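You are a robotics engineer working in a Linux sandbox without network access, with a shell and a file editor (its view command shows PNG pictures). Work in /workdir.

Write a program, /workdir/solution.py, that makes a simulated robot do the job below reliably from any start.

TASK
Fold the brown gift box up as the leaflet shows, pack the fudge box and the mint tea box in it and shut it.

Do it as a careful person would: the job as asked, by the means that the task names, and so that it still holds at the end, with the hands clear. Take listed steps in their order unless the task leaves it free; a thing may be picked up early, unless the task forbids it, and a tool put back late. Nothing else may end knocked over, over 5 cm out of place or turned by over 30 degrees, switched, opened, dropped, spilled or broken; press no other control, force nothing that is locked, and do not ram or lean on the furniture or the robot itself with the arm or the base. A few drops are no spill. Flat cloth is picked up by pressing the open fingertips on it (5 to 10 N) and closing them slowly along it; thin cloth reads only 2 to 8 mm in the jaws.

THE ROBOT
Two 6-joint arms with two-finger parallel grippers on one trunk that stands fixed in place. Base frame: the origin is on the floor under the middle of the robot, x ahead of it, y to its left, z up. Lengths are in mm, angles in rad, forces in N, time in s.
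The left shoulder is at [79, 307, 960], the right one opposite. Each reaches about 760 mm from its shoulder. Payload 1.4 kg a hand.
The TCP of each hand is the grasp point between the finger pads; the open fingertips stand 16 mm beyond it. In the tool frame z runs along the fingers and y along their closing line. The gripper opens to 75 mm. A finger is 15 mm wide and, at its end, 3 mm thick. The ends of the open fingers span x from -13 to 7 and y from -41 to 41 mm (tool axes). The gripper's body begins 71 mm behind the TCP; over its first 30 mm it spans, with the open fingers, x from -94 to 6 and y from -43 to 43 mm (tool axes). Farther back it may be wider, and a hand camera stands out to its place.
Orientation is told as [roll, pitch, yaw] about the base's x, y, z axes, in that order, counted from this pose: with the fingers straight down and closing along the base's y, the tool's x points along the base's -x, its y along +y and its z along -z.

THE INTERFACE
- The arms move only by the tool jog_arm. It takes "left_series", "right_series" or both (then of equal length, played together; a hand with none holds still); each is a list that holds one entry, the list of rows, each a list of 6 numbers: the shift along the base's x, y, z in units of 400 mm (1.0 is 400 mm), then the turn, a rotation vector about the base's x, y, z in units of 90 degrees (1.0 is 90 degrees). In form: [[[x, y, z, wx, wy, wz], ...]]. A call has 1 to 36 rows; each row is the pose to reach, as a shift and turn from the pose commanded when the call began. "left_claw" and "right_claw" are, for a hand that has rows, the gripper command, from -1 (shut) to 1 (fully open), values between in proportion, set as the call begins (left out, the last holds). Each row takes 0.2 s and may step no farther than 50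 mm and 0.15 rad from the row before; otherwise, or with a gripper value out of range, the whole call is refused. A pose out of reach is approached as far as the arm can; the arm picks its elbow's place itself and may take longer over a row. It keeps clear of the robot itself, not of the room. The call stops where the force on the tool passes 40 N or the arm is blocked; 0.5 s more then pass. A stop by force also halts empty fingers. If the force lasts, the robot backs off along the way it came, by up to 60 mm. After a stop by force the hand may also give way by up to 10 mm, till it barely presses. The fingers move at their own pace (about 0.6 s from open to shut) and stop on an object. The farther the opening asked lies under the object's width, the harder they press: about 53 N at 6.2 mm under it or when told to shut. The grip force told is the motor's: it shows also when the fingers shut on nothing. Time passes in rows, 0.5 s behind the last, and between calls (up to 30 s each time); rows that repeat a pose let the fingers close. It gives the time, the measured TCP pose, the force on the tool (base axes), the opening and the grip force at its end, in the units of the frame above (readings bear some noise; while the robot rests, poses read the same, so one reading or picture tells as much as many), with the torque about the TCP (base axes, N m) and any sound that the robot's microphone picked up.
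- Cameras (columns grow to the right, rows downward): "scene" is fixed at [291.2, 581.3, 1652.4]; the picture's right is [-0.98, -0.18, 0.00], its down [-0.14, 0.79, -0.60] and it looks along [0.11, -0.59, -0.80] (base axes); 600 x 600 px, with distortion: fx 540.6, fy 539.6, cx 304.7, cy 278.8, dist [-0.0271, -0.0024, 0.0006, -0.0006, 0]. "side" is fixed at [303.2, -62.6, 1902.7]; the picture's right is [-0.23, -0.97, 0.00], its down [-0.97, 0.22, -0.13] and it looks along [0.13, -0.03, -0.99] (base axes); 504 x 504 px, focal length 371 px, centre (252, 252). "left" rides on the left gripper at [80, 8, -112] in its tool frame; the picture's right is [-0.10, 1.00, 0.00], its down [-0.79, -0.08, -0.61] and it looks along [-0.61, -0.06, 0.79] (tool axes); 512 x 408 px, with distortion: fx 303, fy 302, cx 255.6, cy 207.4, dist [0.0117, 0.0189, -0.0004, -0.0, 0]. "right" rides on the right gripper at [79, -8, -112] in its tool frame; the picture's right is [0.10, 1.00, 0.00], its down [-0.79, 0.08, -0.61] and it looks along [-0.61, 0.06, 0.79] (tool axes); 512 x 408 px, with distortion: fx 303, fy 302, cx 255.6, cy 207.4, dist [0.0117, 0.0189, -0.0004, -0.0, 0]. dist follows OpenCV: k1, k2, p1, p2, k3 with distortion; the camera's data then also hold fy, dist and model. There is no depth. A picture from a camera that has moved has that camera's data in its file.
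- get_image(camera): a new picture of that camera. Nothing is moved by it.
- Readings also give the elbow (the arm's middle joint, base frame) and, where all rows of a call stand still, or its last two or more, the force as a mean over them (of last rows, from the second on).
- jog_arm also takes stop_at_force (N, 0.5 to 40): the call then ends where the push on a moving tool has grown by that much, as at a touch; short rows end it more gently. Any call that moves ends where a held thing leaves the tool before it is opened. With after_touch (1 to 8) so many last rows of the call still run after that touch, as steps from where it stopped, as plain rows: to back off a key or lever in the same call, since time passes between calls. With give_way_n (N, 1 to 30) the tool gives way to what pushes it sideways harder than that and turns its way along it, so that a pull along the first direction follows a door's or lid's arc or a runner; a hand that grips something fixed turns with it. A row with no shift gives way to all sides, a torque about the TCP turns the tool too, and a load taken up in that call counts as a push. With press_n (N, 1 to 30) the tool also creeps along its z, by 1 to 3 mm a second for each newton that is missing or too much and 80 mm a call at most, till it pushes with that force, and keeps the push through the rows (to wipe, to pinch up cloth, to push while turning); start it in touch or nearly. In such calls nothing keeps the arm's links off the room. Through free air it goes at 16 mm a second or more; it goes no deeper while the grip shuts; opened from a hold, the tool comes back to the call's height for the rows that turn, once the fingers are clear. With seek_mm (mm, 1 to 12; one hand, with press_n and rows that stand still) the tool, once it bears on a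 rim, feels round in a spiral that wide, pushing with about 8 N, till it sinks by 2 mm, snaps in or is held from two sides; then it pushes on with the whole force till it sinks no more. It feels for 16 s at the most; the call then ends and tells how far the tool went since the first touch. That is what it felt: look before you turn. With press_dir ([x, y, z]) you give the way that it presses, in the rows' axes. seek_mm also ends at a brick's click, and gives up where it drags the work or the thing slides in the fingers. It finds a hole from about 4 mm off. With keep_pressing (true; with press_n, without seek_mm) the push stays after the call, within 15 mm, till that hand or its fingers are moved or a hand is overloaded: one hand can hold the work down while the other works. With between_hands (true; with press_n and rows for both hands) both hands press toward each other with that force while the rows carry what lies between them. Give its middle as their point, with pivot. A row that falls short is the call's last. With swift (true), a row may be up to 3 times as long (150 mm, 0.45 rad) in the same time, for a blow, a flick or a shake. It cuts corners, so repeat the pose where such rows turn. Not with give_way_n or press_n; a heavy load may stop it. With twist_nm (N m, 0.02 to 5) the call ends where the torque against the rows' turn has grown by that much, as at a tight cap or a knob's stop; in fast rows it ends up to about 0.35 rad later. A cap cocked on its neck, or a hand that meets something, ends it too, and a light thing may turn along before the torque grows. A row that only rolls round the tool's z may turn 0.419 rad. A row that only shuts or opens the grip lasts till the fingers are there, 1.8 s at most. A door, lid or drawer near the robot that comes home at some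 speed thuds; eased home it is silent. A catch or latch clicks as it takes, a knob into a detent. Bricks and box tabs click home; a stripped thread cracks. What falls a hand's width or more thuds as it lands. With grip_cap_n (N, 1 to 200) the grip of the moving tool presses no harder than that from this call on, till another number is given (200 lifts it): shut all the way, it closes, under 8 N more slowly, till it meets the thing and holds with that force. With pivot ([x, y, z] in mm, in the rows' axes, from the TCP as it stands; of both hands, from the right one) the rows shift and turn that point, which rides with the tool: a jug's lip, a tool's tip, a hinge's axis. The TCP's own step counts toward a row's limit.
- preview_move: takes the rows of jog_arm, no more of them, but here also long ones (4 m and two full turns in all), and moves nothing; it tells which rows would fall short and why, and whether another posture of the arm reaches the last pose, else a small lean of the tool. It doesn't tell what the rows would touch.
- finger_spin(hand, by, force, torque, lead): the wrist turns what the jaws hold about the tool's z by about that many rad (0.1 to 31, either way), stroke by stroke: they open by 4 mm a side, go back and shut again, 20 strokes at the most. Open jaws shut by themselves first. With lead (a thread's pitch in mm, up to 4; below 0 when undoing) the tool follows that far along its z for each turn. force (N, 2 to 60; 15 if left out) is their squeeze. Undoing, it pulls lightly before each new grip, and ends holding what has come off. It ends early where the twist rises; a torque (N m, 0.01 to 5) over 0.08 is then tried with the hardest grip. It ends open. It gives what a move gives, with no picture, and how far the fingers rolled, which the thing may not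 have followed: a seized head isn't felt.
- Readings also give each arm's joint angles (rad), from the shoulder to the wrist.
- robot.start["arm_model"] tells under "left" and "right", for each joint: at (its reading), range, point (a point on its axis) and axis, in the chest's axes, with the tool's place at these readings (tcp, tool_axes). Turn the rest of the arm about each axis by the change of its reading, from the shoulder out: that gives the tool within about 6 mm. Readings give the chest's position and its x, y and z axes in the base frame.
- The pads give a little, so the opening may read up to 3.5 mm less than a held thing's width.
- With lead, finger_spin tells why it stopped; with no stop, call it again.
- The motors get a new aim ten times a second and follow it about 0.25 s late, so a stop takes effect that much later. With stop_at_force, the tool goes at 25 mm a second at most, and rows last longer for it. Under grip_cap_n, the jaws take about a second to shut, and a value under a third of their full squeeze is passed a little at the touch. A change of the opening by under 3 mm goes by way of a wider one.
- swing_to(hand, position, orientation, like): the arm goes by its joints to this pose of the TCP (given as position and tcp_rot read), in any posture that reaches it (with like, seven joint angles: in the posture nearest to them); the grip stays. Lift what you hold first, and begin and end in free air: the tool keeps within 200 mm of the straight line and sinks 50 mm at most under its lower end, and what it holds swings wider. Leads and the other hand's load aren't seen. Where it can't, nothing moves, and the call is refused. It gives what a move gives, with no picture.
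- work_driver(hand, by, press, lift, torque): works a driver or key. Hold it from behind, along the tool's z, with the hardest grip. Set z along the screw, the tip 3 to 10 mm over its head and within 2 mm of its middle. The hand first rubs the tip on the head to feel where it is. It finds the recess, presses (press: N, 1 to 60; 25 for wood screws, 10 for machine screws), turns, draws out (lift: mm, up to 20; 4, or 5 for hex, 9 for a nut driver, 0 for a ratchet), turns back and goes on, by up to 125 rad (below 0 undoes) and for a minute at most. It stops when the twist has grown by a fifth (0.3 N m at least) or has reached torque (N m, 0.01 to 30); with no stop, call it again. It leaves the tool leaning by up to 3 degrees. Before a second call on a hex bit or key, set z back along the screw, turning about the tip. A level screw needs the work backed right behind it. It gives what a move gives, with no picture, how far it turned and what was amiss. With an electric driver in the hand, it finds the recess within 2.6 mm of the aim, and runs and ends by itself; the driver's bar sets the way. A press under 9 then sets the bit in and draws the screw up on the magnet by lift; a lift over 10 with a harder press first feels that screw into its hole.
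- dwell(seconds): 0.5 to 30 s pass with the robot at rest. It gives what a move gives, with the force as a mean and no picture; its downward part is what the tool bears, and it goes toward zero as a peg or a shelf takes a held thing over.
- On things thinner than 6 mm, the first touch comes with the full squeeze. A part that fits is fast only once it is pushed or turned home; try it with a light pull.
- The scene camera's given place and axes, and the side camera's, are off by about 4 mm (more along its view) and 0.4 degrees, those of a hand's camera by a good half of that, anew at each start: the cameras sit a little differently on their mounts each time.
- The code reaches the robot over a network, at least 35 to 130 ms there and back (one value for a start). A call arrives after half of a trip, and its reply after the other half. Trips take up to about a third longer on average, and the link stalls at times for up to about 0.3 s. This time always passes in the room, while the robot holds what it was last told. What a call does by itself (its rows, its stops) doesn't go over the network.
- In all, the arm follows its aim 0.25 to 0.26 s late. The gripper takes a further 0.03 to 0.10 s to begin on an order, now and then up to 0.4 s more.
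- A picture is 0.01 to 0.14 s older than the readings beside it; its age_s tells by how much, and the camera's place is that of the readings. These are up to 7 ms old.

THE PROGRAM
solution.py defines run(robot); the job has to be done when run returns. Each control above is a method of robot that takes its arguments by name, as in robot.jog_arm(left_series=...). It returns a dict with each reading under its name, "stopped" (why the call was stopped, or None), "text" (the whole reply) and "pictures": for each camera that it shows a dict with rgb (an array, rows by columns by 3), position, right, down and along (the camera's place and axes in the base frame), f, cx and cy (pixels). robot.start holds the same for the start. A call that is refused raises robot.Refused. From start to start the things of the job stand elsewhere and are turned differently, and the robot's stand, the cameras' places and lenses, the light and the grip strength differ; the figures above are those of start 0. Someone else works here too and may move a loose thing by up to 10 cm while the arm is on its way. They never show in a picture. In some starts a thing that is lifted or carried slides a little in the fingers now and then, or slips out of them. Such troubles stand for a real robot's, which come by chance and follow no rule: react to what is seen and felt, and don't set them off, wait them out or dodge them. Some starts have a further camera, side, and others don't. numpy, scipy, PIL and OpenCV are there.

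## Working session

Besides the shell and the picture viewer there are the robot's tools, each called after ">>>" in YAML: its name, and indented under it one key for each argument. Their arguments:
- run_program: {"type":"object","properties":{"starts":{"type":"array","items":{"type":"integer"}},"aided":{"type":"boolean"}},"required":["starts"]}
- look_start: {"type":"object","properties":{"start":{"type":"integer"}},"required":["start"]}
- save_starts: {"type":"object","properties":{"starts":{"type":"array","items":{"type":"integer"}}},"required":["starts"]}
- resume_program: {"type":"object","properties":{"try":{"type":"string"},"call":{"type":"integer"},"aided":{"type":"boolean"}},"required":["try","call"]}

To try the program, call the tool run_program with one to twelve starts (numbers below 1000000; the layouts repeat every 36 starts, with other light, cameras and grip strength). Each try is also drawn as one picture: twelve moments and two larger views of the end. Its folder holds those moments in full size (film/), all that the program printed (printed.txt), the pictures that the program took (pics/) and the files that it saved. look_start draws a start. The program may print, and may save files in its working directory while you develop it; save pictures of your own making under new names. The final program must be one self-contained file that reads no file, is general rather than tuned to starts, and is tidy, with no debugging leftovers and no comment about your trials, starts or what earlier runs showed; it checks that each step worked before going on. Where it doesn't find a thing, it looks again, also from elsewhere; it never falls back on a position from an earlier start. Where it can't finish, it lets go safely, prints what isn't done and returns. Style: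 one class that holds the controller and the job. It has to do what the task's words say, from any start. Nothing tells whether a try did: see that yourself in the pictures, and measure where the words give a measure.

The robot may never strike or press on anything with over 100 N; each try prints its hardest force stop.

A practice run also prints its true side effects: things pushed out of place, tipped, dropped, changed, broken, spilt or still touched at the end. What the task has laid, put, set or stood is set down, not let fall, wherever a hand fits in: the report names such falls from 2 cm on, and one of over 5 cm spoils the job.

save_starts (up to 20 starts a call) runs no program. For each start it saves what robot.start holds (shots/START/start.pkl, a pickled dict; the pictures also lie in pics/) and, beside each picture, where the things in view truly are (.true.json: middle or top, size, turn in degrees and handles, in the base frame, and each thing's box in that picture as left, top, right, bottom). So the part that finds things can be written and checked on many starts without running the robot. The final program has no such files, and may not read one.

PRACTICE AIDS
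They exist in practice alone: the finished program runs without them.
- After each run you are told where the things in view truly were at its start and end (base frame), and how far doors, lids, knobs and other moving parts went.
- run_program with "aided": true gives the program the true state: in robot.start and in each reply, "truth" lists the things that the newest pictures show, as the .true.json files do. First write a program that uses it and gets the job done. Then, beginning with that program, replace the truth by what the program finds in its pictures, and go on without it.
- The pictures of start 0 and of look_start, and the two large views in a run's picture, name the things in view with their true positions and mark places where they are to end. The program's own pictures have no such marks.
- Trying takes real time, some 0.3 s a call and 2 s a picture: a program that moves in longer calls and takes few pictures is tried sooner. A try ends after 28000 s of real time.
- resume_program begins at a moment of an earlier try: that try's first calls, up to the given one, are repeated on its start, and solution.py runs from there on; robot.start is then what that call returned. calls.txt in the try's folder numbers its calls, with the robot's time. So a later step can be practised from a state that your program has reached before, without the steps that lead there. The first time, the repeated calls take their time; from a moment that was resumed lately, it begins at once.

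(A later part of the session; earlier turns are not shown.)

View /workdir/v/m.png

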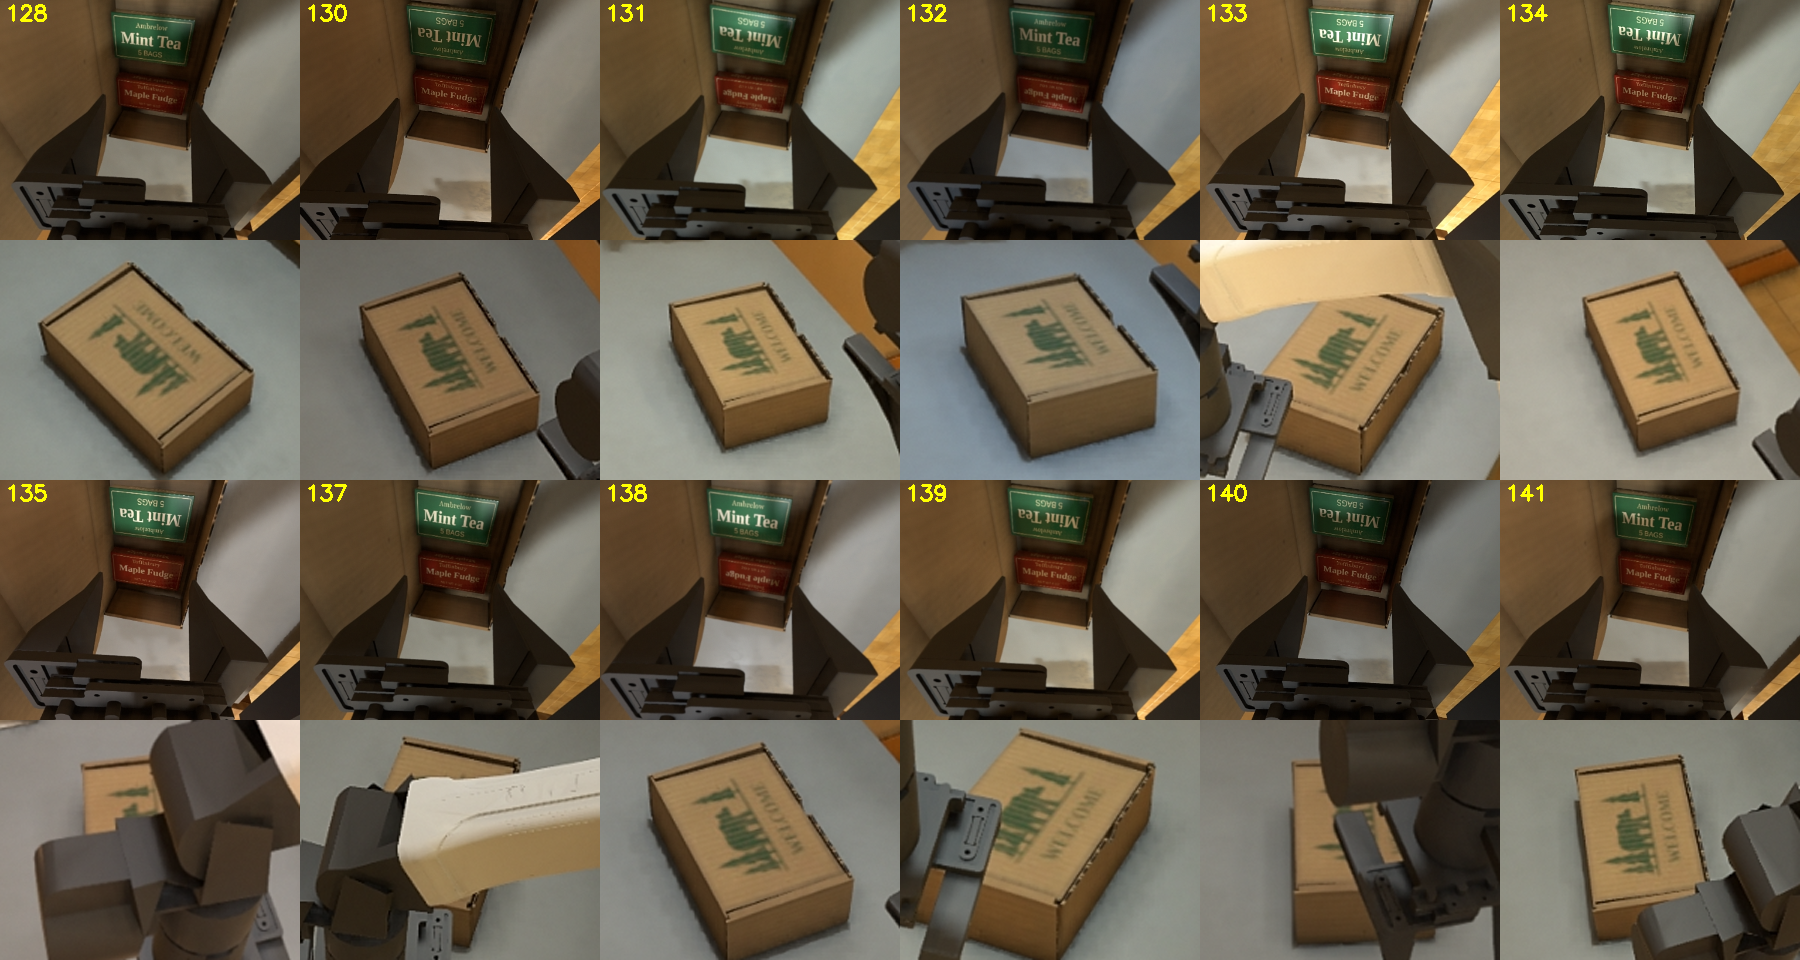

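>>> run_program:
  starts: [142,143,159,36015,72028,180005,252006,360018,432020,540023,720024,900031]

```text
start 142: the program ran to its end; ended at 869 s after 587 calls; force stops 0; side effects: none; picture: runs/104_start142/film.png
truly, at the start (base frame, mm): brown gift box middle [394.0, -129.0, 741.0], turned -58.0 degrees; fudge box middle [284.0, 217.0, 750.0], turned 22.0 degrees; brown gift box inside top [397.0, -127.0, 743.0], turned -58.0 degrees; mint tea box middle [414.0, -465.0, 750.0], turned -43.0 degrees; brown gift box left inner wall middle [283.0, 46.0, 741.0], turned to 0.0 degrees (shut 90.0, open 0.0); brown gift box left wall top middle [302.0, 16.0, 741.0], turned to 0.0 degrees (shut 90.0, open 0.0); brown gift box front wall middle [312.0, -180.0, 741.0], turned to 0.0 degrees (shut 90.0, open 0.0); brown gift box left outer wall middle [321.0, -14.0, 741.0], turned to 0.0 degrees (shut 90.0, open 0.0); brown gift box right front ear middle [382.0, -289.0, 741.0], turned to -0.0 degrees (shut 90.0, open 0.0); brown gift box left front ear middle [244.0, -71.0, 741.0], turned to -0.0 degrees (shut 90.0, open 0.0); brown gift box left back ear middle [405.0, 31.0, 741.0], turned to 0.0 degrees (shut 90.0, open 0.0); brown gift box right outer wall middle [466.0, -244.0, 741.0], turned to 0.0 degrees (shut 90.0, open 0.0); brown gift box right wall top middle [485.0, -274.0, 741.0], turned to 0.0 degrees (shut 90.0, open 0.0); brown gift box right inner wall middle [504.0, -304.0, 741.0], turned to 0.0 degrees (shut 90.0, open 0.0); brown gift box left lid wing middle [494.0, 72.0, 741.0], turned to 0.0 degrees (shut 90.0, open 0.0); brown gift box back wall middle [475.0, -77.0, 741.0], turned to -0.0 degrees (shut 90.0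, open 0.0)
truly, at the end (base frame, mm): brown gift box middle [404.0, 2.0, 741.0], turned -95.0 degrees; brown gift box right wall top middle [395.0, -98.0, 807.0], turned to 79.4 degrees (shut 90.0, open 0.0); brown gift box left wall top middle [412.0, 101.0, 807.0], turned to 79.4 degrees (shut 90.0, open 0.0); brown gift box right outer wall middle [395.0, -102.0, 774.0], turned to 89.7 degrees (shut 90.0, open 0.0); brown gift box right inner wall middle [395.0, -94.0, 776.0], turned to 99.9 degrees (shut 90.0, open 0.0); brown gift box left outer wall middle [412.0, 105.0, 774.0], turned to 89.7 degrees (shut 90.0, open 0.0); brown gift box left inner wall middle [412.0, 98.0, 776.0], turned to 99.9 degrees (shut 90.0, open 0.0); brown gift box left lid wing middle [411.0, 90.0, 780.0], turned to 96.9 degrees (shut 90.0, open 0.0); box leaflet middle [689.0, -457.0, 873.0], turned -100.0 degrees; brown gift box lid middle [404.0, 2.0, 804.0], turned to 90.9 degrees (shut 90.0, open 0.0); brown gift box front wall middle [338.0, 7.0, 774.0], turned to 86.9 degrees (shut 90.0, open 0.0); brown gift box tuck flap middle [342.0, 7.0, 773.0], turned to 88.6 degrees (shut 90.0, open 0.0); brown gift box back wall middle [467.0, -4.0, 774.0], turned to 91.2 degrees (shut 90.0, open 0.0)
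truly, parts that move: brown gift box left inner wall turns from 90 (shut) to 0 (open) degrees: 0 at the start, 0 to 130.7 on the way, 99.9 at the end; brown gift box left wall top turns from 90 (shut) to 0 (open) degrees: 0 at the start, 0 to 81 on the way, 79.4 at the end; brown gift box front wall turns from 90 (shut) to 0 (open) degrees: 0 at the start, 0 to 143.8 on the way, 86.9 at the end; brown gift box left outer wall turns from 90 (shut) to 0 (open) degrees: 0 at the start, -0.1 to 90.5 on the way, 89.7 at the end; brown gift box right front ear turns from 90 (shut) to 0 (open) degrees: -0 at the start, -20.2 to 161.1 on the way, 89.6 at the end; brown gift box left front ear turns from 90 (shut) to 0 (open) degrees: -0 at the start, -20.2 to 156.5 on the way, 89.6 at the end; brown gift box left back ear turns from 90 (shut) to 0 (open) degrees: 0 at the start, -16.7 to 151 on the way, 89.6 at the end; brown gift box right outer wall turns from 90 (shut) to 0 (open) degrees: 0 at the start, -0.1 to 90.8 on the way, 89.7 at the end
Trouble in the step "lay the blank in reach": the arms stopped: stopped in row 9 (left hand): the held thing left the tool; the commanded pose is now the measured one.
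The gift box is packed and shut.

start 143: the program ran to its end; ended at 814 s after 556 calls; force stops 1, the hardest at 40 N; side effects: none; picture: runs/104_start143/film.png
truly, at the start (base frame, mm): brown gift box middle [441.0, 34.0, 741.0], turned -57.0 degrees; fudge box middle [534.0, 337.0, 750.0], turned -149.0 degrees; brown gift box inside top [444.0, 36.0, 743.0], turned -57.0 degrees; mint tea box middle [523.0, -332.0, 750.0], turned -122.0 degrees; brown gift box front wall middle [360.0, -18.0, 741.0], turned to 0.0 degrees (shut 90.0, open 0.0); brown gift box right front ear middle [430.0, -126.0, 741.0], turned to -0.0 degrees (shut 90.0, open 0.0); brown gift box right outer wall middle [514.0, -81.0, 741.0], turned to 0.0 degrees (shut 90.0, open 0.0); brown gift box left front ear middle [291.0, 91.0, 741.0], turned to -0.0 degrees (shut 90.0, open 0.0); brown gift box right wall top middle [533.0, -111.0, 741.0], turned to 0.0 degrees (shut 90.0, open 0.0); brown gift box right inner wall middle [553.0, -141.0, 741.0], turned to 0.0 degrees (shut 90.0, open 0.0); brown gift box left outer wall middle [368.0, 148.0, 741.0], turned to 0.0 degrees (shut 90.0, open 0.0); brown gift box right back ear middle [590.0, -24.0, 741.0], turned to 0.0 degrees (shut 90.0, open 0.0); brown gift box back wall middle [522.0, 86.0, 741.0], turned to -0.0 degrees (shut 90.0, open 0.0); brown gift box left wall top middle [348.0, 178.0, 741.0], turned to 0.0 degrees (shut 90.0, open 0.0); brown gift box left inner wall middle [329.0, 208.0, 741.0], turned to 0.0 degrees (shut 90.0, open 0.0); brown gift box left back ear middle [452.0, 193.0, 741.0], turned to 0.0 degrees (shut 90.0, open 0.0)
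truly, at the end (base frame, mm): brown gift box middle [395.0, -1.0, 741.0], turned -96.0 degrees; brown gift box right wall top middle [385.0, -101.0, 807.0], turned to 79.0 degrees (shut 90.0, open 0.0); brown gift box left wall top middle [405.0, 99.0, 807.0], turned to 79.1 degrees (shut 90.0, open 0.0); brown gift box right outer wall middle [385.0, -104.0, 774.0], turned to 89.7 degrees (shut 90.0, open 0.0); brown gift box right inner wall middle [386.0, -97.0, 776.0], turned to 100.3 degrees (shut 90.0, open 0.0); brown gift box right front ear middle [349.0, -97.0, 774.0], turned to 89.6 degrees (shut 90.0, open 0.0); brown gift box left outer wall middle [406.0, 102.0, 774.0], turned to 89.7 degrees (shut 90.0, open 0.0); brown gift box left inner wall middle [405.0, 95.0, 776.0], turned to 100.1 degrees (shut 90.0, open 0.0); brown gift box lid middle [396.0, -1.0, 804.0], turned to 90.9 degrees (shut 90.0, open 0.0); brown gift box back wall middle [458.0, -7.0, 774.0], turned to 91.2 degrees (shut 90.0, open 0.0); brown gift box front wall middle [330.0, 6.0, 774.0], turned to 87.1 degrees (shut 90.0, open 0.0); brown gift box tuck flap middle [334.0, 5.0, 773.0], turned to 88.6 degrees (shut 90.0, open 0.0); box leaflet middle [803.0, -374.0, 873.0], turned -90.0 degrees
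truly, parts that move: brown gift box front wall turns from 90 (shut) to 0 (open) degrees: 0 at the start, 0 to 146.4 on the way, 87.1 at the end; brown gift box right front ear turns from 90 (shut) to 0 (open) degrees: -0 at the start, -27.7 to 164.6 on the way, 89.6 at the end; brown gift box right outer wall turns from 90 (shut) to 0 (open) degrees: 0 at the start, -0.2 to 90.9 on the way, 89.7 at the end; brown gift box left front ear turns from 90 (shut) to 0 (open) degrees: -0 at the start, -27.7 to 160.2 on the way, 89.6 at the end; brown gift box right wall top turns from 90 (shut) to 0 (open) degrees: 0 at the start, -0.1 to 80.9 on the way, 79 at the end; brown gift box right inner wall turns from 90 (shut) to 0 (open) degrees: 0 at the start, -0.1 to 134.6 on the way, 100.3 at the end; brown gift box left outer wall turns from 90 (shut) to 0 (open) degrees: 0 at the start, -0.5 to 90.5 on the way, 89.7 at the end; brown gift box right back ear turns from 90 (shut) to 0 (open) degrees: 0 at the start, -19.3 to 145 on the way, 89.6 at the end
The gift box is packed and shut.

start 159: the program ran to its end; ended at 870 s after 595 calls; force stops 0; side effects: none; picture: runs/104_start159/film.png
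truly, at the start (base frame, mm): brown gift box middle [342.0, 152.0, 741.0], turned -98.0 degrees; fudge box middle [334.0, 500.0, 750.0], turned -122.0 degrees; brown gift box inside top [346.0, 151.0, 743.0], turned -98.0 degrees; mint tea box middle [452.0, -168.0, 750.0], turned 114.0 degrees; brown gift box left inner wall middle [372.0, 357.0, 741.0], turned to 0.0 degrees (shut 90.0, open 0.0); brown gift box left wall top middle [367.0, 322.0, 741.0], turned to 0.0 degrees (shut 90.0, open 0.0); brown gift box left outer wall middle [362.0, 287.0, 741.0], turned to 0.0 degrees (shut 90.0, open 0.0); brown gift box left front ear middle [267.0, 293.0, 741.0], turned to -0.0 degrees (shut 90.0, open 0.0); brown gift box left back ear middle [455.0, 265.0, 741.0], turned to 0.0 degrees (shut 90.0, open 0.0); brown gift box front wall middle [247.0, 166.0, 741.0], turned to 0.0 degrees (shut 90.0, open 0.0); brown gift box left lid wing middle [549.0, 239.0, 741.0], turned to 0.0 degrees (shut 90.0, open 0.0); brown gift box back wall middle [438.0, 138.0, 741.0], turned to -0.0 degrees (shut 90.0, open 0.0); brown gift box lid middle [531.0, 124.0, 741.0], turned to -0.0 degrees (shut 90.0, open 0.0); box leaflet middle [645.0, -244.0, 873.0], turned -98.0 degrees; brown gift box right inner wall middle [312.0, -53.0, 741.0], turned to 0.0 degrees (shut 90.0, open 0.0); brown gift box right front ear middle [229.0, 39.0, 741.0], turned to -0.0 degrees (shut 90.0, open 0.0)
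truly, at the end (base frame, mm): brown gift box middle [411.0, 6.0, 741.0], turned -93.0 degrees; brown gift box right wall top middle [407.0, -94.0, 807.0], turned to 78.9 degrees (shut 90.0, open 0.0); brown gift box left wall top middle [416.0, 106.0, 807.0], turned to 79.0 degrees (shut 90.0, open 0.0); brown gift box right outer wall middle [407.0, -97.0, 774.0], turned to 89.7 degrees (shut 90.0, open 0.0); brown gift box right front ear middle [370.0, -92.0, 774.0], turned to 89.6 degrees (shut 90.0, open 0.0); brown gift box left front ear middle [379.0, 108.0, 774.0], turned to 89.6 degrees (shut 90.0, open 0.0); brown gift box right inner wall middle [407.0, -90.0, 776.0], turned to 100.3 degrees (shut 90.0, open 0.0); brown gift box left outer wall middle [416.0, 110.0, 774.0], turned to 89.7 degrees (shut 90.0, open 0.0); box leaflet middle [645.0, -244.0, 873.0], turned -98.0 degrees; brown gift box left inner wall middle [416.0, 103.0, 776.0], turned to 100.3 degrees (shut 90.0, open 0.0); brown gift box lid middle [412.0, 6.0, 804.0], turned to 90.9 degrees (shut 90.0, open 0.0); brown gift box front wall middle [345.0, 9.0, 774.0], turned to 86.4 degrees (shut 90.0, open 0.0); brown gift box tuck flap middle [350.0, 9.0, 773.0], turned to 88.6 degrees (shut 90.0, open 0.0); brown gift box back wall middle [475.0, 3.0, 774.0], turned to 91.2 degrees (shut 90.0, open 0.0)
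truly, parts that move: brown gift box left inner wall turns from 90 (shut) to 0 (open) degrees: 0 at the start, 0 to 132 on the way, 100.3 at the end; brown gift box left wall top turns from 90 (shut) to 0 (open) degrees: 0 at the start, -1.1 to 80.6 on the way, 79 at the end; brown gift box left outer wall turns from 90 (shut) to 0 (open) degrees: 0 at the start, -0.1 to 90.5 on the way, 89.7 at the end; brown gift box left front ear turns from 90 (shut) to 0 (open) degrees: -0 at the start, -26 to 159.9 on the way, 89.6 at the end; brown gift box left back ear turns from 90 (shut) to 0 (open) degrees: 0 at the start, -16.4 to 148.8 on the way, 89.6 at the end; brown gift box front wall turns from 90 (shut) to 0 (open) degrees: 0 at the start, 0 to 145.9 on the way, 86.4 at the end; brown gift box left lid wing turns from 90 (shut) to 0 (open) degrees: 0 at the start, 0 to 160.9 on the way, 94 at the end; brown gift box back wall turns from 90 (shut) to 0 (open) degrees: -0 at the start, -0.1 to 144.8 on the way, 91.2 at the end
Trouble in the step "lay the blank in reach": the mint tea box is not in the hand.
The gift box is packed and shut.

start 36015: the program ran to its end; ended at 842 s after 568 calls; force stops 0; side effects: none; picture: runs/104_start36015/film.png
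truly, at the start (base frame, mm): brown gift box middle [342.0, 152.0, 741.0], turned -98.0 degrees; fudge box middle [334.0, 500.0, 750.0], turned -122.0 degrees; brown gift box inside top [346.0, 151.0, 743.0], turned -98.0 degrees; mint tea box middle [452.0, -168.0, 750.0], turned 114.0 degrees; brown gift box left front ear middle [267.0, 293.0, 741.0], turned to -0.0 degrees (shut 90.0, open 0.0); brown gift box left outer wall middle [362.0, 287.0, 741.0], turned to 0.0 degrees (shut 90.0, open 0.0); brown gift box left wall top middle [367.0, 322.0, 741.0], turned to 0.0 degrees (shut 90.0, open 0.0); brown gift box left inner wall middle [372.0, 357.0, 741.0], turned to 0.0 degrees (shut 90.0, open 0.0); brown gift box front wall middle [247.0, 166.0, 741.0], turned to 0.0 degrees (shut 90.0, open 0.0); brown gift box left back ear middle [455.0, 265.0, 741.0], turned to 0.0 degrees (shut 90.0, open 0.0); brown gift box back wall middle [438.0, 138.0, 741.0], turned to -0.0 degrees (shut 90.0, open 0.0); box leaflet middle [645.0, -244.0, 873.0], turned -98.0 degrees; brown gift box right inner wall middle [312.0, -53.0, 741.0], turned to 0.0 degrees (shut 90.0, open 0.0); brown gift box right front ear middle [229.0, 39.0, 741.0], turned to -0.0 degrees (shut 90.0, open 0.0); brown gift box right outer wall middle [322.0, 17.0, 741.0], turned to 0.0 degrees (shut 90.0, open 0.0); brown gift box left lid wing middle [549.0, 239.0, 741.0], turned to 0.0 degrees (shut 90.0, open 0.0)
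truly, at the end (base frame, mm): brown gift box middle [405.0, -10.0, 741.0], turned -89.0 degrees; brown gift box right wall top middle [408.0, -110.0, 807.0], turned to 79.0 degrees (shut 90.0, open 0.0); brown gift box left wall top middle [403.0, 90.0, 807.0], turned to 80.2 degrees (shut 90.0, open 0.0); brown gift box right outer wall middle [408.0, -114.0, 774.0], turned to 89.7 degrees (shut 90.0, open 0.0); brown gift box right inner wall middle [408.0, -107.0, 776.0], turned to 100.2 degrees (shut 90.0, open 0.0); brown gift box left outer wall middle [403.0, 93.0, 774.0], turned to 89.7 degrees (shut 90.0, open 0.0); brown gift box left front ear middle [366.0, 89.0, 774.0], turned to 89.6 degrees (shut 90.0, open 0.0); brown gift box right lid wing middle [407.0, -99.0, 780.0], turned to 96.8 degrees (shut 90.0, open 0.0); brown gift box left inner wall middle [403.0, 86.0, 776.0], turned to 99.0 degrees (shut 90.0, open 0.0); box leaflet middle [659.0, -243.0, 873.0], turned -95.0 degrees; brown gift box lid middle [406.0, -10.0, 804.0], turned to 90.9 degrees (shut 90.0, open 0.0); brown gift box front wall middle [340.0, -12.0, 774.0], turned to 86.9 degrees (shut 90.0, open 0.0); brown gift box tuck flap middle [344.0, -12.0, 773.0], turned to 88.6 degrees (shut 90.0, open 0.0); brown gift box back wall middle [469.0, -9.0, 774.0], turned to 91.2 degrees (shut 90.0, open 0.0)
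truly, parts that move: brown gift box left front ear turns from 90 (shut) to 0 (open) degrees: -0 at the start, -24.5 to 163.9 on the way, 89.6 at the end; brown gift box left outer wall turns from 90 (shut) to 0 (open) degrees: 0 at the start, -0.1 to 90.5 on the way, 89.7 at the end; brown gift box left wall top turns from 90 (shut) to 0 (open) degrees: 0 at the start, -1.3 to 81.6 on the way, 80.2 at the end; brown gift box left inner wall turns from 90 (shut) to 0 (open) degrees: 0 at the start, 0 to 134.3 on the way, 99 at the end; brown gift box front wall turns from 90 (shut) to 0 (open) degrees: 0 at the start, 0 to 145.3 on the way, 86.9 at the end; brown gift box left back ear turns from 90 (shut) to 0 (open) degrees: 0 at the start, -15.7 to 145.3 on the way, 89.6 at the end; brown gift box back wall turns from 90 (shut) to 0 (open) degrees: -0 at the start, -0.1 to 144.6 on the way, 91.2 at the end; brown gift box right inner wall turns from 90 (shut) to 0 (open) degrees: 0 at the start, 0 to 131.8 on the way, 100.2 at the end
The gift box is packed and shut.

start 72028: the program ran to its end; ended at 1155 s after 773 calls; force stops 0; side effects: none; picture: runs/104_start72028/film.png
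truly, at the start (base frame, mm): brown gift box middle [356.0, 68.0, 741.0], turned -175.0 degrees; fudge box middle [451.0, 451.0, 750.0], turned 36.0 degrees; brown gift box inside top [356.0, 64.0, 743.0], turned -175.0 degrees; mint tea box middle [250.0, -340.0, 750.0], turned -45.0 degrees; brown gift box front wall middle [347.0, 164.0, 741.0], turned to 0.0 degrees (shut 90.0, open 0.0); brown gift box lid middle [374.0, -122.0, 741.0], turned to 0.0 degrees (shut 90.0, open 0.0); brown gift box right lid wing middle [258.0, -134.0, 741.0], turned to 0.0 degrees (shut 90.0, open 0.0); brown gift box back wall middle [365.0, -28.0, 741.0], turned to -0.0 degrees (shut 90.0, open 0.0); brown gift box tuck flap middle [383.0, -213.0, 741.0], turned to -0.0 degrees (shut 90.0, open 0.0); brown gift box right back ear middle [237.0, -39.0, 741.0], turned to 0.0 degrees (shut 90.0, open 0.0); brown gift box right front ear middle [219.0, 151.0, 741.0], turned to -0.0 degrees (shut 90.0, open 0.0); brown gift box left front ear middle [475.0, 175.0, 741.0], turned to -0.0 degrees (shut 90.0, open 0.0); brown gift box left lid wing middle [490.0, -112.0, 741.0], turned to 0.0 degrees (shut 90.0, open 0.0); brown gift box right outer wall middle [221.0, 55.0, 741.0], turned to -0.0 degrees (shut 90.0, open 0.0); brown gift box left back ear middle [493.0, -14.0, 741.0], turned to 0.0 degrees (shut 90.0, open 0.0); brown gift box left outer wall middle [491.0, 81.0, 741.0], turned to 0.0 degrees (shut 90.0, open 0.0)
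truly, at the end (base frame, mm): brown gift box middle [413.0, -11.0, 741.0], turned -93.0 degrees; brown gift box right wall top middle [408.0, -111.0, 806.0], turned to 91.8 degrees (shut 90.0, open 0.0); brown gift box left wall top middle [418.0, 89.0, 807.0], turned to 88.8 degrees (shut 90.0, open 0.0); brown gift box right outer wall middle [408.0, -115.0, 774.0], turned to 89.6 degrees (shut 90.0, open 0.0); brown gift box right front ear middle [371.0, -109.0, 775.0], turned to 89.6 degrees (shut 90.0, open 0.0); brown gift box left front ear middle [381.0, 91.0, 775.0], turned to 89.6 degrees (shut 90.0, open 0.0); brown gift box right inner wall middle [409.0, -107.0, 774.0], turned to 87.5 degrees (shut 90.0, open 0.0); brown gift box left outer wall middle [419.0, 92.0, 774.0], turned to 89.6 degrees (shut 90.0, open 0.0); brown gift box right lid wing middle [409.0, -101.0, 780.0], turned to 94.5 degrees (shut 90.0, open 0.0); brown gift box left inner wall middle [418.0, 85.0, 775.0], turned to 90.6 degrees (shut 90.0, open 0.0); brown gift box left lid wing middle [418.0, 77.0, 780.0], turned to 98.4 degrees (shut 90.0, open 0.0); box leaflet middle [643.0, -209.0, 873.0], turned -98.0 degrees; brown gift box lid middle [414.0, -11.0, 804.0], turned to 90.9 degrees (shut 90.0, open 0.0); brown gift box front wall middle [347.0, -8.0, 774.0], turned to 86.3 degrees (shut 90.0, open 0.0); brown gift box tuck flap middle [352.0, -8.0, 773.0], turned to 88.6 degrees (shut 90.0, open 0.0); brown gift box back wall middle [477.0, -14.0, 774.0], turned to 91.2 degrees (shut 90.0, open 0.0)
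truly, parts that move: brown gift box front wall turns from 90 (shut) to 0 (open) degrees: 0 at the start, -0.1 to 145.2 on the way, 86.3 at the end; brown gift box lid turns from 90 (shut) to 0 (open) degrees: 0 at the start, -19.1 to 91 on the way, 90.9 at the end; brown gift box right lid wing turns from 90 (shut) to 0 (open) degrees: 0 at the start, 0 to 161.2 on the way, 94.5 at the end; brown gift box back wall turns from 90 (shut) to 0 (open) degrees: -0 at the start, -0.1 to 144.7 on the way, 91.2 at the end; brown gift box tuck flap turns from 90 (shut) to 0 (open) degrees: -0 at the start, -3.3 to 115.3 on the way, 88.6 at the end; brown gift box right back ear turns from 90 (shut) to 0 (open) degrees: 0 at the start, -19.7 to 155.2 on the way, 89.6 at the end; brown gift box right front ear turns from 90 (shut) to 0 (open) degrees: -0 at the start, -24.1 to 158.7 on the way, 89.6 at the end; brown gift box left front ear turns from 90 (shut) to 0 (open) degrees: -0 at the start, -24.1 to 159.1 on the way, 89.6 at the end
Trouble in the step "tuck the flap in and shut the lid": the lid does not follow the hand.
The gift box is packed and shut.

start 180005: the program ran to its end; ended at 922 s after 602 calls; force stops 0; side effects: none; picture: runs/104_start180005/film.png
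truly, at the start (base frame, mm): brown gift box middle [458.0, -34.0, 741.0], turned -117.0 degrees; fudge box middle [693.0, 220.0, 750.0], turned -70.0 degrees; brown gift box inside top [462.0, -36.0, 743.0], turned -117.0 degrees; mint tea box middle [481.0, -359.0, 750.0], turned -134.0 degrees; brown gift box right wall top middle [381.0, -187.0, 741.0], turned to 0.0 degrees (shut 90.0, open 0.0); brown gift box right outer wall middle [397.0, -155.0, 741.0], turned to 0.0 degrees (shut 90.0, open 0.0); brown gift box right inner wall middle [365.0, -219.0, 741.0], turned to 0.0 degrees (shut 90.0, open 0.0); brown gift box right front ear middle [315.0, -106.0, 741.0], turned to -0.0 degrees (shut 90.0, open 0.0); brown gift box right back ear middle [485.0, -192.0, 741.0], turned to 0.0 degrees (shut 90.0, open 0.0); brown gift box front wall middle [372.0, 9.0, 741.0], turned to 0.0 degrees (shut 90.0, open 0.0); brown gift box back wall middle [545.0, -78.0, 741.0], turned to -0.0 degrees (shut 90.0, open 0.0); brown gift box right lid wing middle [578.0, -225.0, 741.0], turned to 0.0 degrees (shut 90.0, open 0.0); brown gift box lid middle [629.0, -120.0, 741.0], turned to -0.0 degrees (shut 90.0, open 0.0); brown gift box left front ear middle [431.0, 124.0, 741.0], turned to -0.0 degrees (shut 90.0, open 0.0); brown gift box left outer wall middle [520.0, 87.0, 741.0], turned to 0.0 degrees (shut 90.0, open 0.0); brown gift box left back ear middle [601.0, 38.0, 741.0], turned to 0.0 degrees (shut 90.0, open 0.0)
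truly, at the end (base frame, mm): brown gift box middle [414.0, 1.0, 741.0], turned -91.0 degrees; brown gift box right wall top middle [412.0, -99.0, 807.0], turned to 78.8 degrees (shut 90.0, open 0.0); brown gift box left wall top middle [416.0, 101.0, 807.0], turned to 79.3 degrees (shut 90.0, open 0.0); brown gift box right outer wall middle [412.0, -103.0, 774.0], turned to 89.7 degrees (shut 90.0, open 0.0); brown gift box left outer wall middle [416.0, 104.0, 774.0], turned to 89.7 degrees (shut 90.0, open 0.0); brown gift box right front ear middle [376.0, -98.0, 774.0], turned to 89.6 degrees (shut 90.0, open 0.0); brown gift box right inner wall middle [412.0, -95.0, 776.0], turned to 100.4 degrees (shut 90.0, open 0.0); brown gift box left inner wall middle [416.0, 97.0, 776.0], turned to 99.9 degrees (shut 90.0, open 0.0); brown gift box right lid wing middle [413.0, -89.0, 780.0], turned to 94.5 degrees (shut 90.0, open 0.0); brown gift box left lid wing middle [416.0, 92.0, 780.0], turned to 93.3 degrees (shut 90.0, open 0.0); brown gift box lid middle [415.0, 1.0, 804.0], turned to 90.9 degrees (shut 90.0, open 0.0); brown gift box front wall middle [349.0, 2.0, 774.0], turned to 87.7 degrees (shut 90.0, open 0.0); brown gift box tuck flap middle [353.0, 2.0, 773.0], turned to 88.6 degrees (shut 90.0, open 0.0); brown gift box back wall middle [478.0, 0.0, 774.0], turned to 91.2 degrees (shut 90.0, open 0.0)
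truly, parts that move: brown gift box right wall top turns from 90 (shut) to 0 (open) degrees: 0 at the start, -1.3 to 80.7 on the way, 78.8 at the end; brown gift box right outer wall turns from 90 (shut) to 0 (open) degrees: 0 at the start, -0.2 to 90.5 on the way, 89.7 at the end; brown gift box right inner wall turns from 90 (shut) to 0 (open) degrees: 0 at the start, 0 to 136.5 on the way, 100.4 at the end; brown gift box right front ear turns from 90 (shut) to 0 (open) degrees: -0 at the start, -30.3 to 161.1 on the way, 89.6 at the end; brown gift box right back ear turns from 90 (shut) to 0 (open) degrees: 0 at the start, -8.2 to 148.9 on the way, 89.6 at the end; brown gift box front wall turns from 90 (shut) to 0 (open) degrees: 0 at the start, 0 to 147.6 on the way, 87.7 at the end; brown gift box back wall turns from 90 (shut) to 0 (open) degrees: -0 at the start, -0.2 to 145 on the way, 91.2 at the end; brown gift box right lid wing turns from 90 (shut) to 0 (open) degrees: 0 at the start, 0 to 161.7 on the way, 94.5 at the end
The gift box is packed and shut.

start 252006: the program ran to its end; ended at 891 s after 602 calls; force stops 1, the hardest at 40 N; side effects: none; picture: runs/104_start252006/film.png
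truly, at the start (base frame, mm): brown gift box middle [432.0, 9.0, 741.0], turned -91.0 degrees; fudge box middle [459.0, 365.0, 750.0], turned 72.0 degrees; brown gift box inside top [436.0, 9.0, 743.0], turned -91.0 degrees; mint tea box middle [497.0, -298.0, 750.0], turned 76.0 degrees; brown gift box right front ear middle [334.0, -118.0, 741.0], turned to -0.0 degrees (shut 90.0, open 0.0); brown gift box left front ear middle [339.0, 140.0, 741.0], turned to -0.0 degrees (shut 90.0, open 0.0); brown gift box right outer wall middle [429.0, -127.0, 741.0], turned to 0.0 degrees (shut 90.0, open 0.0); brown gift box right wall top middle [428.0, -163.0, 741.0], turned to 0.0 degrees (shut 90.0, open 0.0); brown gift box right inner wall middle [428.0, -198.0, 741.0], turned to 0.0 degrees (shut 90.0, open 0.0); brown gift box front wall middle [335.0, 11.0, 741.0], turned to 0.0 degrees (shut 90.0, open 0.0); brown gift box left outer wall middle [434.0, 145.0, 741.0], turned to 0.0 degrees (shut 90.0, open 0.0); brown gift box left wall top middle [435.0, 181.0, 741.0], turned to 0.0 degrees (shut 90.0, open 0.0); brown gift box left inner wall middle [436.0, 216.0, 741.0], turned to 0.0 degrees (shut 90.0, open 0.0); brown gift box right back ear middle [524.0, -121.0, 741.0], turned to 0.0 degrees (shut 90.0, open 0.0); brown gift box left back ear middle [529.0, 136.0, 741.0], turned to 0.0 degrees (shut 90.0, open 0.0); brown gift box back wall middle [528.0, 7.0, 741.0], turned to -0.0 degrees (shut 90.0, open 0.0)
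truly, at the end (base frame, mm): brown gift box middle [412.0, -4.0, 741.0], turned -90.0 degrees; brown gift box right wall top middle [412.0, -104.0, 807.0], turned to 78.5 degrees (shut 90.0, open 0.0); brown gift box left wall top middle [412.0, 96.0, 807.0], turned to 79.3 degrees (shut 90.0, open 0.0); brown gift box right outer wall middle [412.0, -107.0, 774.0], turned to 89.7 degrees (shut 90.0, open 0.0); brown gift box right front ear middle [375.0, -104.0, 774.0], turned to 89.6 degrees (shut 90.0, open 0.0); brown gift box left outer wall middle [412.0, 100.0, 774.0], turned to 89.7 degrees (shut 90.0, open 0.0); brown gift box right inner wall middle [412.0, -100.0, 776.0], turned to 100.7 degrees (shut 90.0, open 0.0); brown gift box left inner wall middle [412.0, 93.0, 776.0], turned to 100.0 degrees (shut 90.0, open 0.0); box leaflet middle [729.0, -324.0, 873.0], turned -103.0 degrees; brown gift box lid middle [412.0, -4.0, 804.0], turned to 90.9 degrees (shut 90.0, open 0.0); brown gift box front wall middle [346.0, -4.0, 774.0], turned to 87.3 degrees (shut 90.0, open 0.0); brown gift box tuck flap middle [350.0, -4.0, 773.0], turned to 88.6 degrees (shut 90.0, open 0.0); brown gift box back wall middle [475.0, -4.0, 774.0], turned to 91.2 degrees (shut 90.0, open 0.0)
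truly, parts that move: brown gift box right front ear turns from 90 (shut) to 0 (open) degrees: -0 at the start, -18.2 to 160.3 on the way, 89.6 at the end; brown gift box left front ear turns from 90 (shut) to 0 (open) degrees: -0 at the start, -18.2 to 159.9 on the way, 89.6 at the end; brown gift box right outer wall turns from 90 (shut) to 0 (open) degrees: 0 at the start, -0.2 to 90.8 on the way, 89.7 at the end; brown gift box right wall top turns from 90 (shut) to 0 (open) degrees: 0 at the start, -0.3 to 80.3 on the way, 78.5 at the end; brown gift box right inner wall turns from 90 (shut) to 0 (open) degrees: 0 at the start, 0 to 134.1 on the way, 100.7 at the end; brown gift box front wall turns from 90 (shut) to 0 (open) degrees: 0 at the start, 0 to 143.1 on the way, 87.3 at the end; brown gift box left outer wall turns from 90 (shut) to 0 (open) degrees: 0 at the start, -0.2 to 90.5 on the way, 89.7 at the end; brown gift box left wall top turns from 90 (shut) to 0 (open) degrees: 0 at the start, -0.2 to 80.6 on the way, 79.3 at the end
Trouble in the step "lay the blank in reach": the mint tea box is not in the hand.
The gift box is packed and shut.

start 360018: the program ran to its end; ended at 889 s after 588 calls; force stops 2, the hardest at 40 N; side effects: none; picture: runs/104_start360018/film.png
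truly, at the start (base frame, mm): brown gift box middle [426.0, -138.0, 741.0], turned -61.0 degrees; fudge box middle [584.0, 173.0, 750.0], turned -66.0 degrees; brown gift box inside top [429.0, -137.0, 743.0], turned -61.0 degrees; mint tea box middle [397.0, -504.0, 750.0], turned -136.0 degrees; brown gift box right front ear middle [404.0, -297.0, 741.0], turned to -0.0 degrees (shut 90.0, open 0.0); brown gift box left inner wall middle [327.0, 43.0, 741.0], turned to 0.0 degrees (shut 90.0, open 0.0); brown gift box left wall top middle [344.0, 12.0, 741.0], turned to 0.0 degrees (shut 90.0, open 0.0); brown gift box left back ear middle [448.0, 20.0, 741.0], turned to 0.0 degrees (shut 90.0, open 0.0)
truly, at the end (base frame, mm): brown gift box middle [413.0, -1.0, 741.0], turned -93.0 degrees; brown gift box right wall top middle [408.0, -101.0, 807.0], turned to 78.7 degrees (shut 90.0, open 0.0); brown gift box left wall top middle [418.0, 99.0, 807.0], turned to 87.5 degrees (shut 90.0, open 0.0); brown gift box left front ear middle [381.0, 101.0, 774.0], turned to 89.6 degrees (shut 90.0, open 0.0); brown gift box right outer wall middle [408.0, -104.0, 774.0], turned to 89.7 degrees (shut 90.0, open 0.0); brown gift box left outer wall middle [418.0, 102.0, 774.0], turned to 89.6 degrees (shut 90.0, open 0.0); brown gift box right front ear middle [371.0, -99.0, 774.0], turned to 89.6 degrees (shut 90.0, open 0.0); brown gift box right inner wall middle [409.0, -97.0, 776.0], turned to 100.5 degrees (shut 90.0, open 0.0); brown gift box left inner wall middle [417.0, 95.0, 775.0], turned to 91.8 degrees (shut 90.0, open 0.0); brown gift box left lid wing middle [417.0, 89.0, 780.0], turned to 94.9 degrees (shut 90.0, open 0.0); box leaflet middle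 [704.0, -425.0, 873.0], turned -93.0 degrees; brown gift box lid middle [413.0, -1.0, 804.0], turned to 90.9 degrees (shut 90.0, open 0.0); brown gift box front wall middle [347.0, 2.0, 774.0], turned to 86.7 degrees (shut 90.0, open 0.0); brown gift box tuck flap middle [352.0, 2.0, 773.0], turned to 88.6 degrees (shut 90.0, open 0.0); brown gift box back wall middle [476.0, -4.0, 774.0], turned to 91.2 degrees (shut 90.0, open 0.0)
truly, parts that move: brown gift box right front ear turns from 90 (shut) to 0 (open) degrees: -0 at the start, -25.2 to 162.6 on the way, 89.6 at the end; brown gift box left inner wall turns from 90 (shut) to 0 (open) degrees: 0 at the start, 0 to 132.8 on the way, 91.8 at the end; brown gift box left wall top turns from 90 (shut) to 0 (open) degrees: 0 at the start, -0.7 to 94.9 on the way, 87.5 at the end; brown gift box left back ear turns from 90 (shut) to 0 (open) degrees: 0 at the start, -16 to 142.9 on the way, 89.6 at the end; brown gift box front wall turns from 90 (shut) to 0 (open) degrees: 0 at the start, 0 to 145.6 on the way, 86.7 at the end; brown gift box right outer wall turns from 90 (shut) to 0 (open) degrees: 0 at the start, -0.2 to 90.8 on the way, 89.7 at the end; brown gift box right wall top turns from 90 (shut) to 0 (open) degrees: 0 at the start, -0.1 to 81.1 on the way, 78.7 at the end; brown gift box right inner wall turns from 90 (shut) to 0 (open) degrees: 0 at the start, -0.1 to 133 on the way, 100.5 at the end
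The gift box is packed and shut.

start 432020: the program ran to its end; ended at 888 s after 602 calls; force stops 0; side effects: none; picture: runs/104_start432020/film.png
truly, at the start (base frame, mm): brown gift box middle [262.0, -31.0, 741.0], turned -73.0 degrees; fudge box middle [450.0, 238.0, 750.0], turned 145.0 degrees; brown gift box inside top [266.0, -30.0, 743.0], turned -73.0 degrees; mint tea box middle [267.0, -459.0, 750.0], turned 113.0 degrees; brown gift box right inner wall middle [324.0, -229.0, 741.0], turned to 0.0 degrees (shut 90.0, open 0.0); brown gift box left back ear middle [315.0, 120.0, 741.0], turned to 0.0 degrees (shut 90.0, open 0.0); brown gift box right wall top middle [313.0, -195.0, 741.0], turned to 0.0 degrees (shut 90.0, open 0.0); brown gift box right outer wall middle [303.0, -161.0, 741.0], turned to 0.0 degrees (shut 90.0, open 0.0); brown gift box left lid wing middle [412.0, 137.0, 741.0], turned to 0.0 degrees (shut 90.0, open 0.0); brown gift box left outer wall middle [222.0, 99.0, 741.0], turned to 0.0 degrees (shut 90.0, open 0.0); brown gift box back wall middle [355.0, -2.0, 741.0], turned to -0.0 degrees (shut 90.0, open 0.0); brown gift box right back ear middle [392.0, -125.0, 741.0], turned to 0.0 degrees (shut 90.0, open 0.0); brown gift box left wall top middle [211.0, 133.0, 741.0], turned to 0.0 degrees (shut 90.0, open 0.0); brown gift box right front ear middle [210.0, -182.0, 741.0], turned to -0.0 degrees (shut 90.0, open 0.0); brown gift box left inner wall middle [201.0, 167.0, 741.0], turned to 0.0 degrees (shut 90.0, open 0.0); brown gift box lid middle [445.0, 26.0, 741.0], turned to -0.0 degrees (shut 90.0, open 0.0)
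truly, at the end (base frame, mm): brown gift box middle [406.0, -3.0, 741.0], turned -92.0 degrees; box leaflet middle [614.0, -389.0, 873.0], turned -103.0 degrees; brown gift box right wall top middle [402.0, -103.0, 807.0], turned to 81.7 degrees (shut 90.0, open 0.0); brown gift box left wall top middle [410.0, 97.0, 807.0], turned to 78.3 degrees (shut 90.0, open 0.0); brown gift box right outer wall middle [402.0, -107.0, 774.0], turned to 89.6 degrees (shut 90.0, open 0.0); brown gift box right front ear middle [365.0, -102.0, 774.0], turned to 89.6 degrees (shut 90.0, open 0.0); brown gift box right inner wall middle [402.0, -100.0, 775.0], turned to 97.6 degrees (shut 90.0, open 0.0); brown gift box left outer wall middle [410.0, 100.0, 774.0], turned to 89.7 degrees (shut 90.0, open 0.0); brown gift box left inner wall middle [410.0, 93.0, 776.0], turned to 100.9 degrees (shut 90.0, open 0.0); brown gift box lid middle [406.0, -3.0, 804.0], turned to 90.9 degrees (shut 90.0, open 0.0); brown gift box tuck flap middle [344.0, -1.0, 773.0], turned to 88.6 degrees (shut 90.0, open 0.0); brown gift box front wall middle [340.0, -1.0, 774.0], turned to 86.7 degrees (shut 90.0, open 0.0); brown gift box back wall middle [469.0, -6.0, 774.0], turned to 91.2 degrees (shut 90.0, open 0.0)
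truly, parts that move: brown gift box right inner wall turns from 90 (shut) to 0 (open) degrees: 0 at the start, 0 to 128.9 on the way, 97.6 at the end; brown gift box left back ear turns from 90 (shut) to 0 (open) degrees: 0 at the start, -16.9 to 153.1 on the way, 89.6 at the end; brown gift box right wall top turns from 90 (shut) to 0 (open) degrees: 0 at the start, -0.4 to 83.9 on the way, 81.7 at the end; brown gift box right outer wall turns from 90 (shut) to 0 (open) degrees: 0 at the start, -0.2 to 90.9 on the way, 89.6 at the end; brown gift box left lid wing turns from 90 (shut) to 0 (open) degrees: 0 at the start, -0.1 to 162.5 on the way, 95 at the end; brown gift box left outer wall turns from 90 (shut) to 0 (open) degrees: 0 at the start, -0.1 to 90.5 on the way, 89.7 at the end; brown gift box back wall turns from 90 (shut) to 0 (open) degrees: -0 at the start, -0.1 to 145 on the way, 91.2 at the end; brown gift box right back ear turns from 90 (shut) to 0 (open) degrees: 0 at the start, -8.1 to 144.2 on the way, 89.5 at the end
Trouble in the step "pack the mint tea box": the mint tea box is no longer where it was.
The gift box is packed and shut.

start 540023: the program ran to its end; ended at 836 s after 552 calls; force stops 0; side effects: none; picture: runs/104_start540023/film.png
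truly, at the start (base frame, mm): brown gift box middle [462.0, 1.0, 741.0], turned -90.0 degrees; fudge box middle [680.0, 230.0, 750.0], turned -62.0 degrees; brown gift box inside top [466.0, 1.0, 743.0], turned -90.0 degrees; mint tea box middle [552.0, -319.0, 750.0], turned 64.0 degrees; brown gift box left inner wall middle [463.0, 208.0, 741.0], turned to 0.0 degrees (shut 90.0, open 0.0); brown gift box left front ear middle [367.0, 131.0, 741.0], turned to -0.0 degrees (shut 90.0, open 0.0); brown gift box left wall top middle [463.0, 173.0, 741.0], turned to 0.0 degrees (shut 90.0, open 0.0); brown gift box right inner wall middle [460.0, -206.0, 741.0], turned to 0.0 degrees (shut 90.0, open 0.0); brown gift box left outer wall middle [463.0, 137.0, 741.0], turned to 0.0 degrees (shut 90.0, open 0.0); brown gift box right front ear middle [365.0, -127.0, 741.0], turned to -0.0 degrees (shut 90.0, open 0.0); brown gift box right wall top middle [460.0, -171.0, 741.0], turned to 0.0 degrees (shut 90.0, open 0.0)
truly, at the end (base frame, mm): brown gift box middle [395.0, -10.0, 741.0], turned -93.0 degrees; brown gift box right wall top middle [389.0, -110.0, 807.0], turned to 82.1 degrees (shut 90.0, open 0.0); brown gift box left wall top middle [401.0, 90.0, 807.0], turned to 78.6 degrees (shut 90.0, open 0.0); brown gift box right outer wall middle [389.0, -113.0, 774.0], turned to 89.6 degrees (shut 90.0, open 0.0); brown gift box right front ear middle [351.0, -108.0, 775.0], turned to 89.5 degrees (shut 90.0, open 0.0); brown gift box right inner wall middle [389.0, -106.0, 775.0], turned to 97.2 degrees (shut 90.0, open 0.0); brown gift box left front ear middle [363.0, 92.0, 775.0], turned to 89.6 degrees (shut 90.0, open 0.0); brown gift box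 left outer wall middle [401.0, 93.0, 774.0], turned to 89.7 degrees (shut 90.0, open 0.0); brown gift box left inner wall middle [400.0, 86.0, 776.0], turned to 100.6 degrees (shut 90.0, open 0.0); brown gift box left lid wing middle [400.0, 80.0, 780.0], turned to 93.3 degrees (shut 90.0, open 0.0); brown gift box lid middle [395.0, -10.0, 804.0], turned to 90.9 degrees (shut 90.0, open 0.0); brown gift box front wall middle [328.0, -6.0, 774.0], turned to 84.9 degrees (shut 90.0, open 0.0); brown gift box tuck flap middle [333.0, -7.0, 773.0], turned to 88.6 degrees (shut 90.0, open 0.0); brown gift box back wall middle [458.0, -14.0, 774.0], turned to 91.2 degrees (shut 90.0, open 0.0); box leaflet middle [804.0, -321.0, 873.0], turned -92.0 degrees
truly, parts that move: brown gift box left inner wall turns from 90 (shut) to 0 (open) degrees: 0 at the start, 0 to 134.4 on the way, 100.6 at the end; brown gift box left front ear turns from 90 (shut) to 0 (open) degrees: -0 at the start, -24 to 157 on the way, 89.6 at the end; brown gift box left wall top turns from 90 (shut) to 0 (open) degrees: 0 at the start, -0.2 to 80.2 on the way, 78.6 at the end; brown gift box right inner wall turns from 90 (shut) to 0 (open) degrees: 0 at the start, 0 to 129.5 on the way, 97.2 at the end; brown gift box left outer wall turns from 90 (shut) to 0 (open) degrees: 0 at the start, -0.2 to 90.6 on the way, 89.7 at the end; brown gift box right front ear turns from 90 (shut) to 0 (open) degrees: -0 at the start, -24 to 153.4 on the way, 89.5 at the end; brown gift box right wall top turns from 90 (shut) to 0 (open) degrees: 0 at the start, -0.3 to 84.2 on the way, 82.1 at the end; brown gift box right outer wall turns from 90 (shut) to 0 (open) degrees: 0 at the start, -0.2 to 90.6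 on the way, 89.6 at the end
The gift box is packed and shut.

start 720024: the program ran to its end; ended at 883 s after 591 calls; force stops 1, the hardest at 40 N; side effects: none; picture: runs/104_start720024/film.png
truly, at the start (base frame, mm): brown gift box middle [344.0, 164.0, 741.0], turned -85.0 degrees; fudge box middle [515.0, 403.0, 750.0], turned -86.0 degrees; brown gift box inside top [348.0, 165.0, 743.0], turned -85.0 degrees; mint tea box middle [340.0, -227.0, 750.0], turned 142.0 degrees; brown gift box right front ear middle [261.0, 27.0, 741.0], turned to -0.0 degrees (shut 90.0, open 0.0); brown gift box right wall top middle [360.0, -7.0, 741.0], turned to 0.0 degrees (shut 90.0, open 0.0); brown gift box right outer wall middle [357.0, 29.0, 741.0], turned to 0.0 degrees (shut 90.0, open 0.0); brown gift box right inner wall middle [363.0, -42.0, 741.0], turned to 0.0 degrees (shut 90.0, open 0.0); brown gift box front wall middle [248.0, 155.0, 741.0], turned to 0.0 degrees (shut 90.0, open 0.0); brown gift box right back ear middle [451.0, 45.0, 741.0], turned to 0.0 degrees (shut 90.0, open 0.0); brown gift box left inner wall middle [325.0, 371.0, 741.0], turned to 0.0 degrees (shut 90.0, open 0.0); brown gift box back wall middle [440.0, 173.0, 741.0], turned to -0.0 degrees (shut 90.0, open 0.0); brown gift box left wall top middle [328.0, 335.0, 741.0], turned to 0.0 degrees (shut 90.0, open 0.0); brown gift box right lid wing middle [547.0, 66.0, 741.0], turned to 0.0 degrees (shut 90.0, open 0.0); brown gift box left front ear middle [237.0, 284.0, 741.0], turned to -0.0 degrees (shut 90.0, open 0.0); brown gift box left outer wall middle [331.0, 300.0, 741.0], turned to 0.0 degrees (shut 90.0, open 0.0)
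truly, at the end (base frame, mm): brown gift box middle [416.0, -6.0, 741.0], turned -89.0 degrees; brown gift box left wall top middle [413.0, 94.0, 807.0], turned to 89.7 degrees (shut 90.0, open 0.0); brown gift box right wall top middle [418.0, -106.0, 807.0], turned to 80.3 degrees (shut 90.0, open 0.0); brown gift box left outer wall middle [413.0, 98.0, 774.0], turned to 89.6 degrees (shut 90.0, open 0.0); brown gift box right outer wall middle [418.0, -109.0, 774.0], turned to 89.7 degrees (shut 90.0, open 0.0); brown gift box left front ear middle [376.0, 93.0, 774.0], turned to 89.6 degrees (shut 90.0, open 0.0); brown gift box left inner wall middle [413.0, 91.0, 775.0], turned to 89.7 degrees (shut 90.0, open 0.0); brown gift box right inner wall middle [418.0, -102.0, 776.0], turned to 99.0 degrees (shut 90.0, open 0.0); brown gift box left lid wing middle [414.0, 82.0, 780.0], turned to 99.8 degrees (shut 90.0, open 0.0); box leaflet middle [719.0, -228.0, 873.0], turned -89.0 degrees; brown gift box lid middle [416.0, -6.0, 804.0], turned to 90.9 degrees (shut 90.0, open 0.0); brown gift box front wall middle [350.0, -7.0, 774.0], turned to 87.2 degrees (shut 90.0, open 0.0); brown gift box tuck flap middle [354.0, -7.0, 773.0], turned to 88.6 degrees (shut 90.0, open 0.0); brown gift box back wall middle [479.0, -4.0, 774.0], turned to 91.2 degrees (shut 90.0, open 0.0)
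truly, parts that move: brown gift box right front ear turns from 90 (shut) to 0 (open) degrees: -0 at the start, -24.8 to 159.2 on the way, 89.6 at the end; brown gift box right wall top turns from 90 (shut) to 0 (open) degrees: 0 at the start, -0.1 to 82.2 on the way, 80.3 at the end; brown gift box right outer wall turns from 90 (shut) to 0 (open) degrees: 0 at the start, -0.2 to 90.6 on the way, 89.7 at the end; brown gift box right inner wall turns from 90 (shut) to 0 (open) degrees: 0 at the start, 0 to 138.5 on the way, 99 at the end; brown gift box front wall turns from 90 (shut) to 0 (open) degrees: 0 at the start, 0 to 145.4 on the way, 87.2 at the end; brown gift box right back ear turns from 90 (shut) to 0 (open) degrees: 0 at the start, -20.1 to 150.5 on the way, 89.6 at the end; brown gift box left inner wall turns from 90 (shut) to 0 (open) degrees: 0 at the start, 0 to 132.3 on the way, 89.7 at the end; brown gift box back wall turns from 90 (shut) to 0 (open) degrees: -0 at the start, -0.1 to 144.9 on the way, 91.2 at the end
The gift box is packed and shut.

start 900031: the program ran to its end; ended at 867 s after 597 calls; force stops 0; side effects: none; picture: runs/104_start900031/film.png
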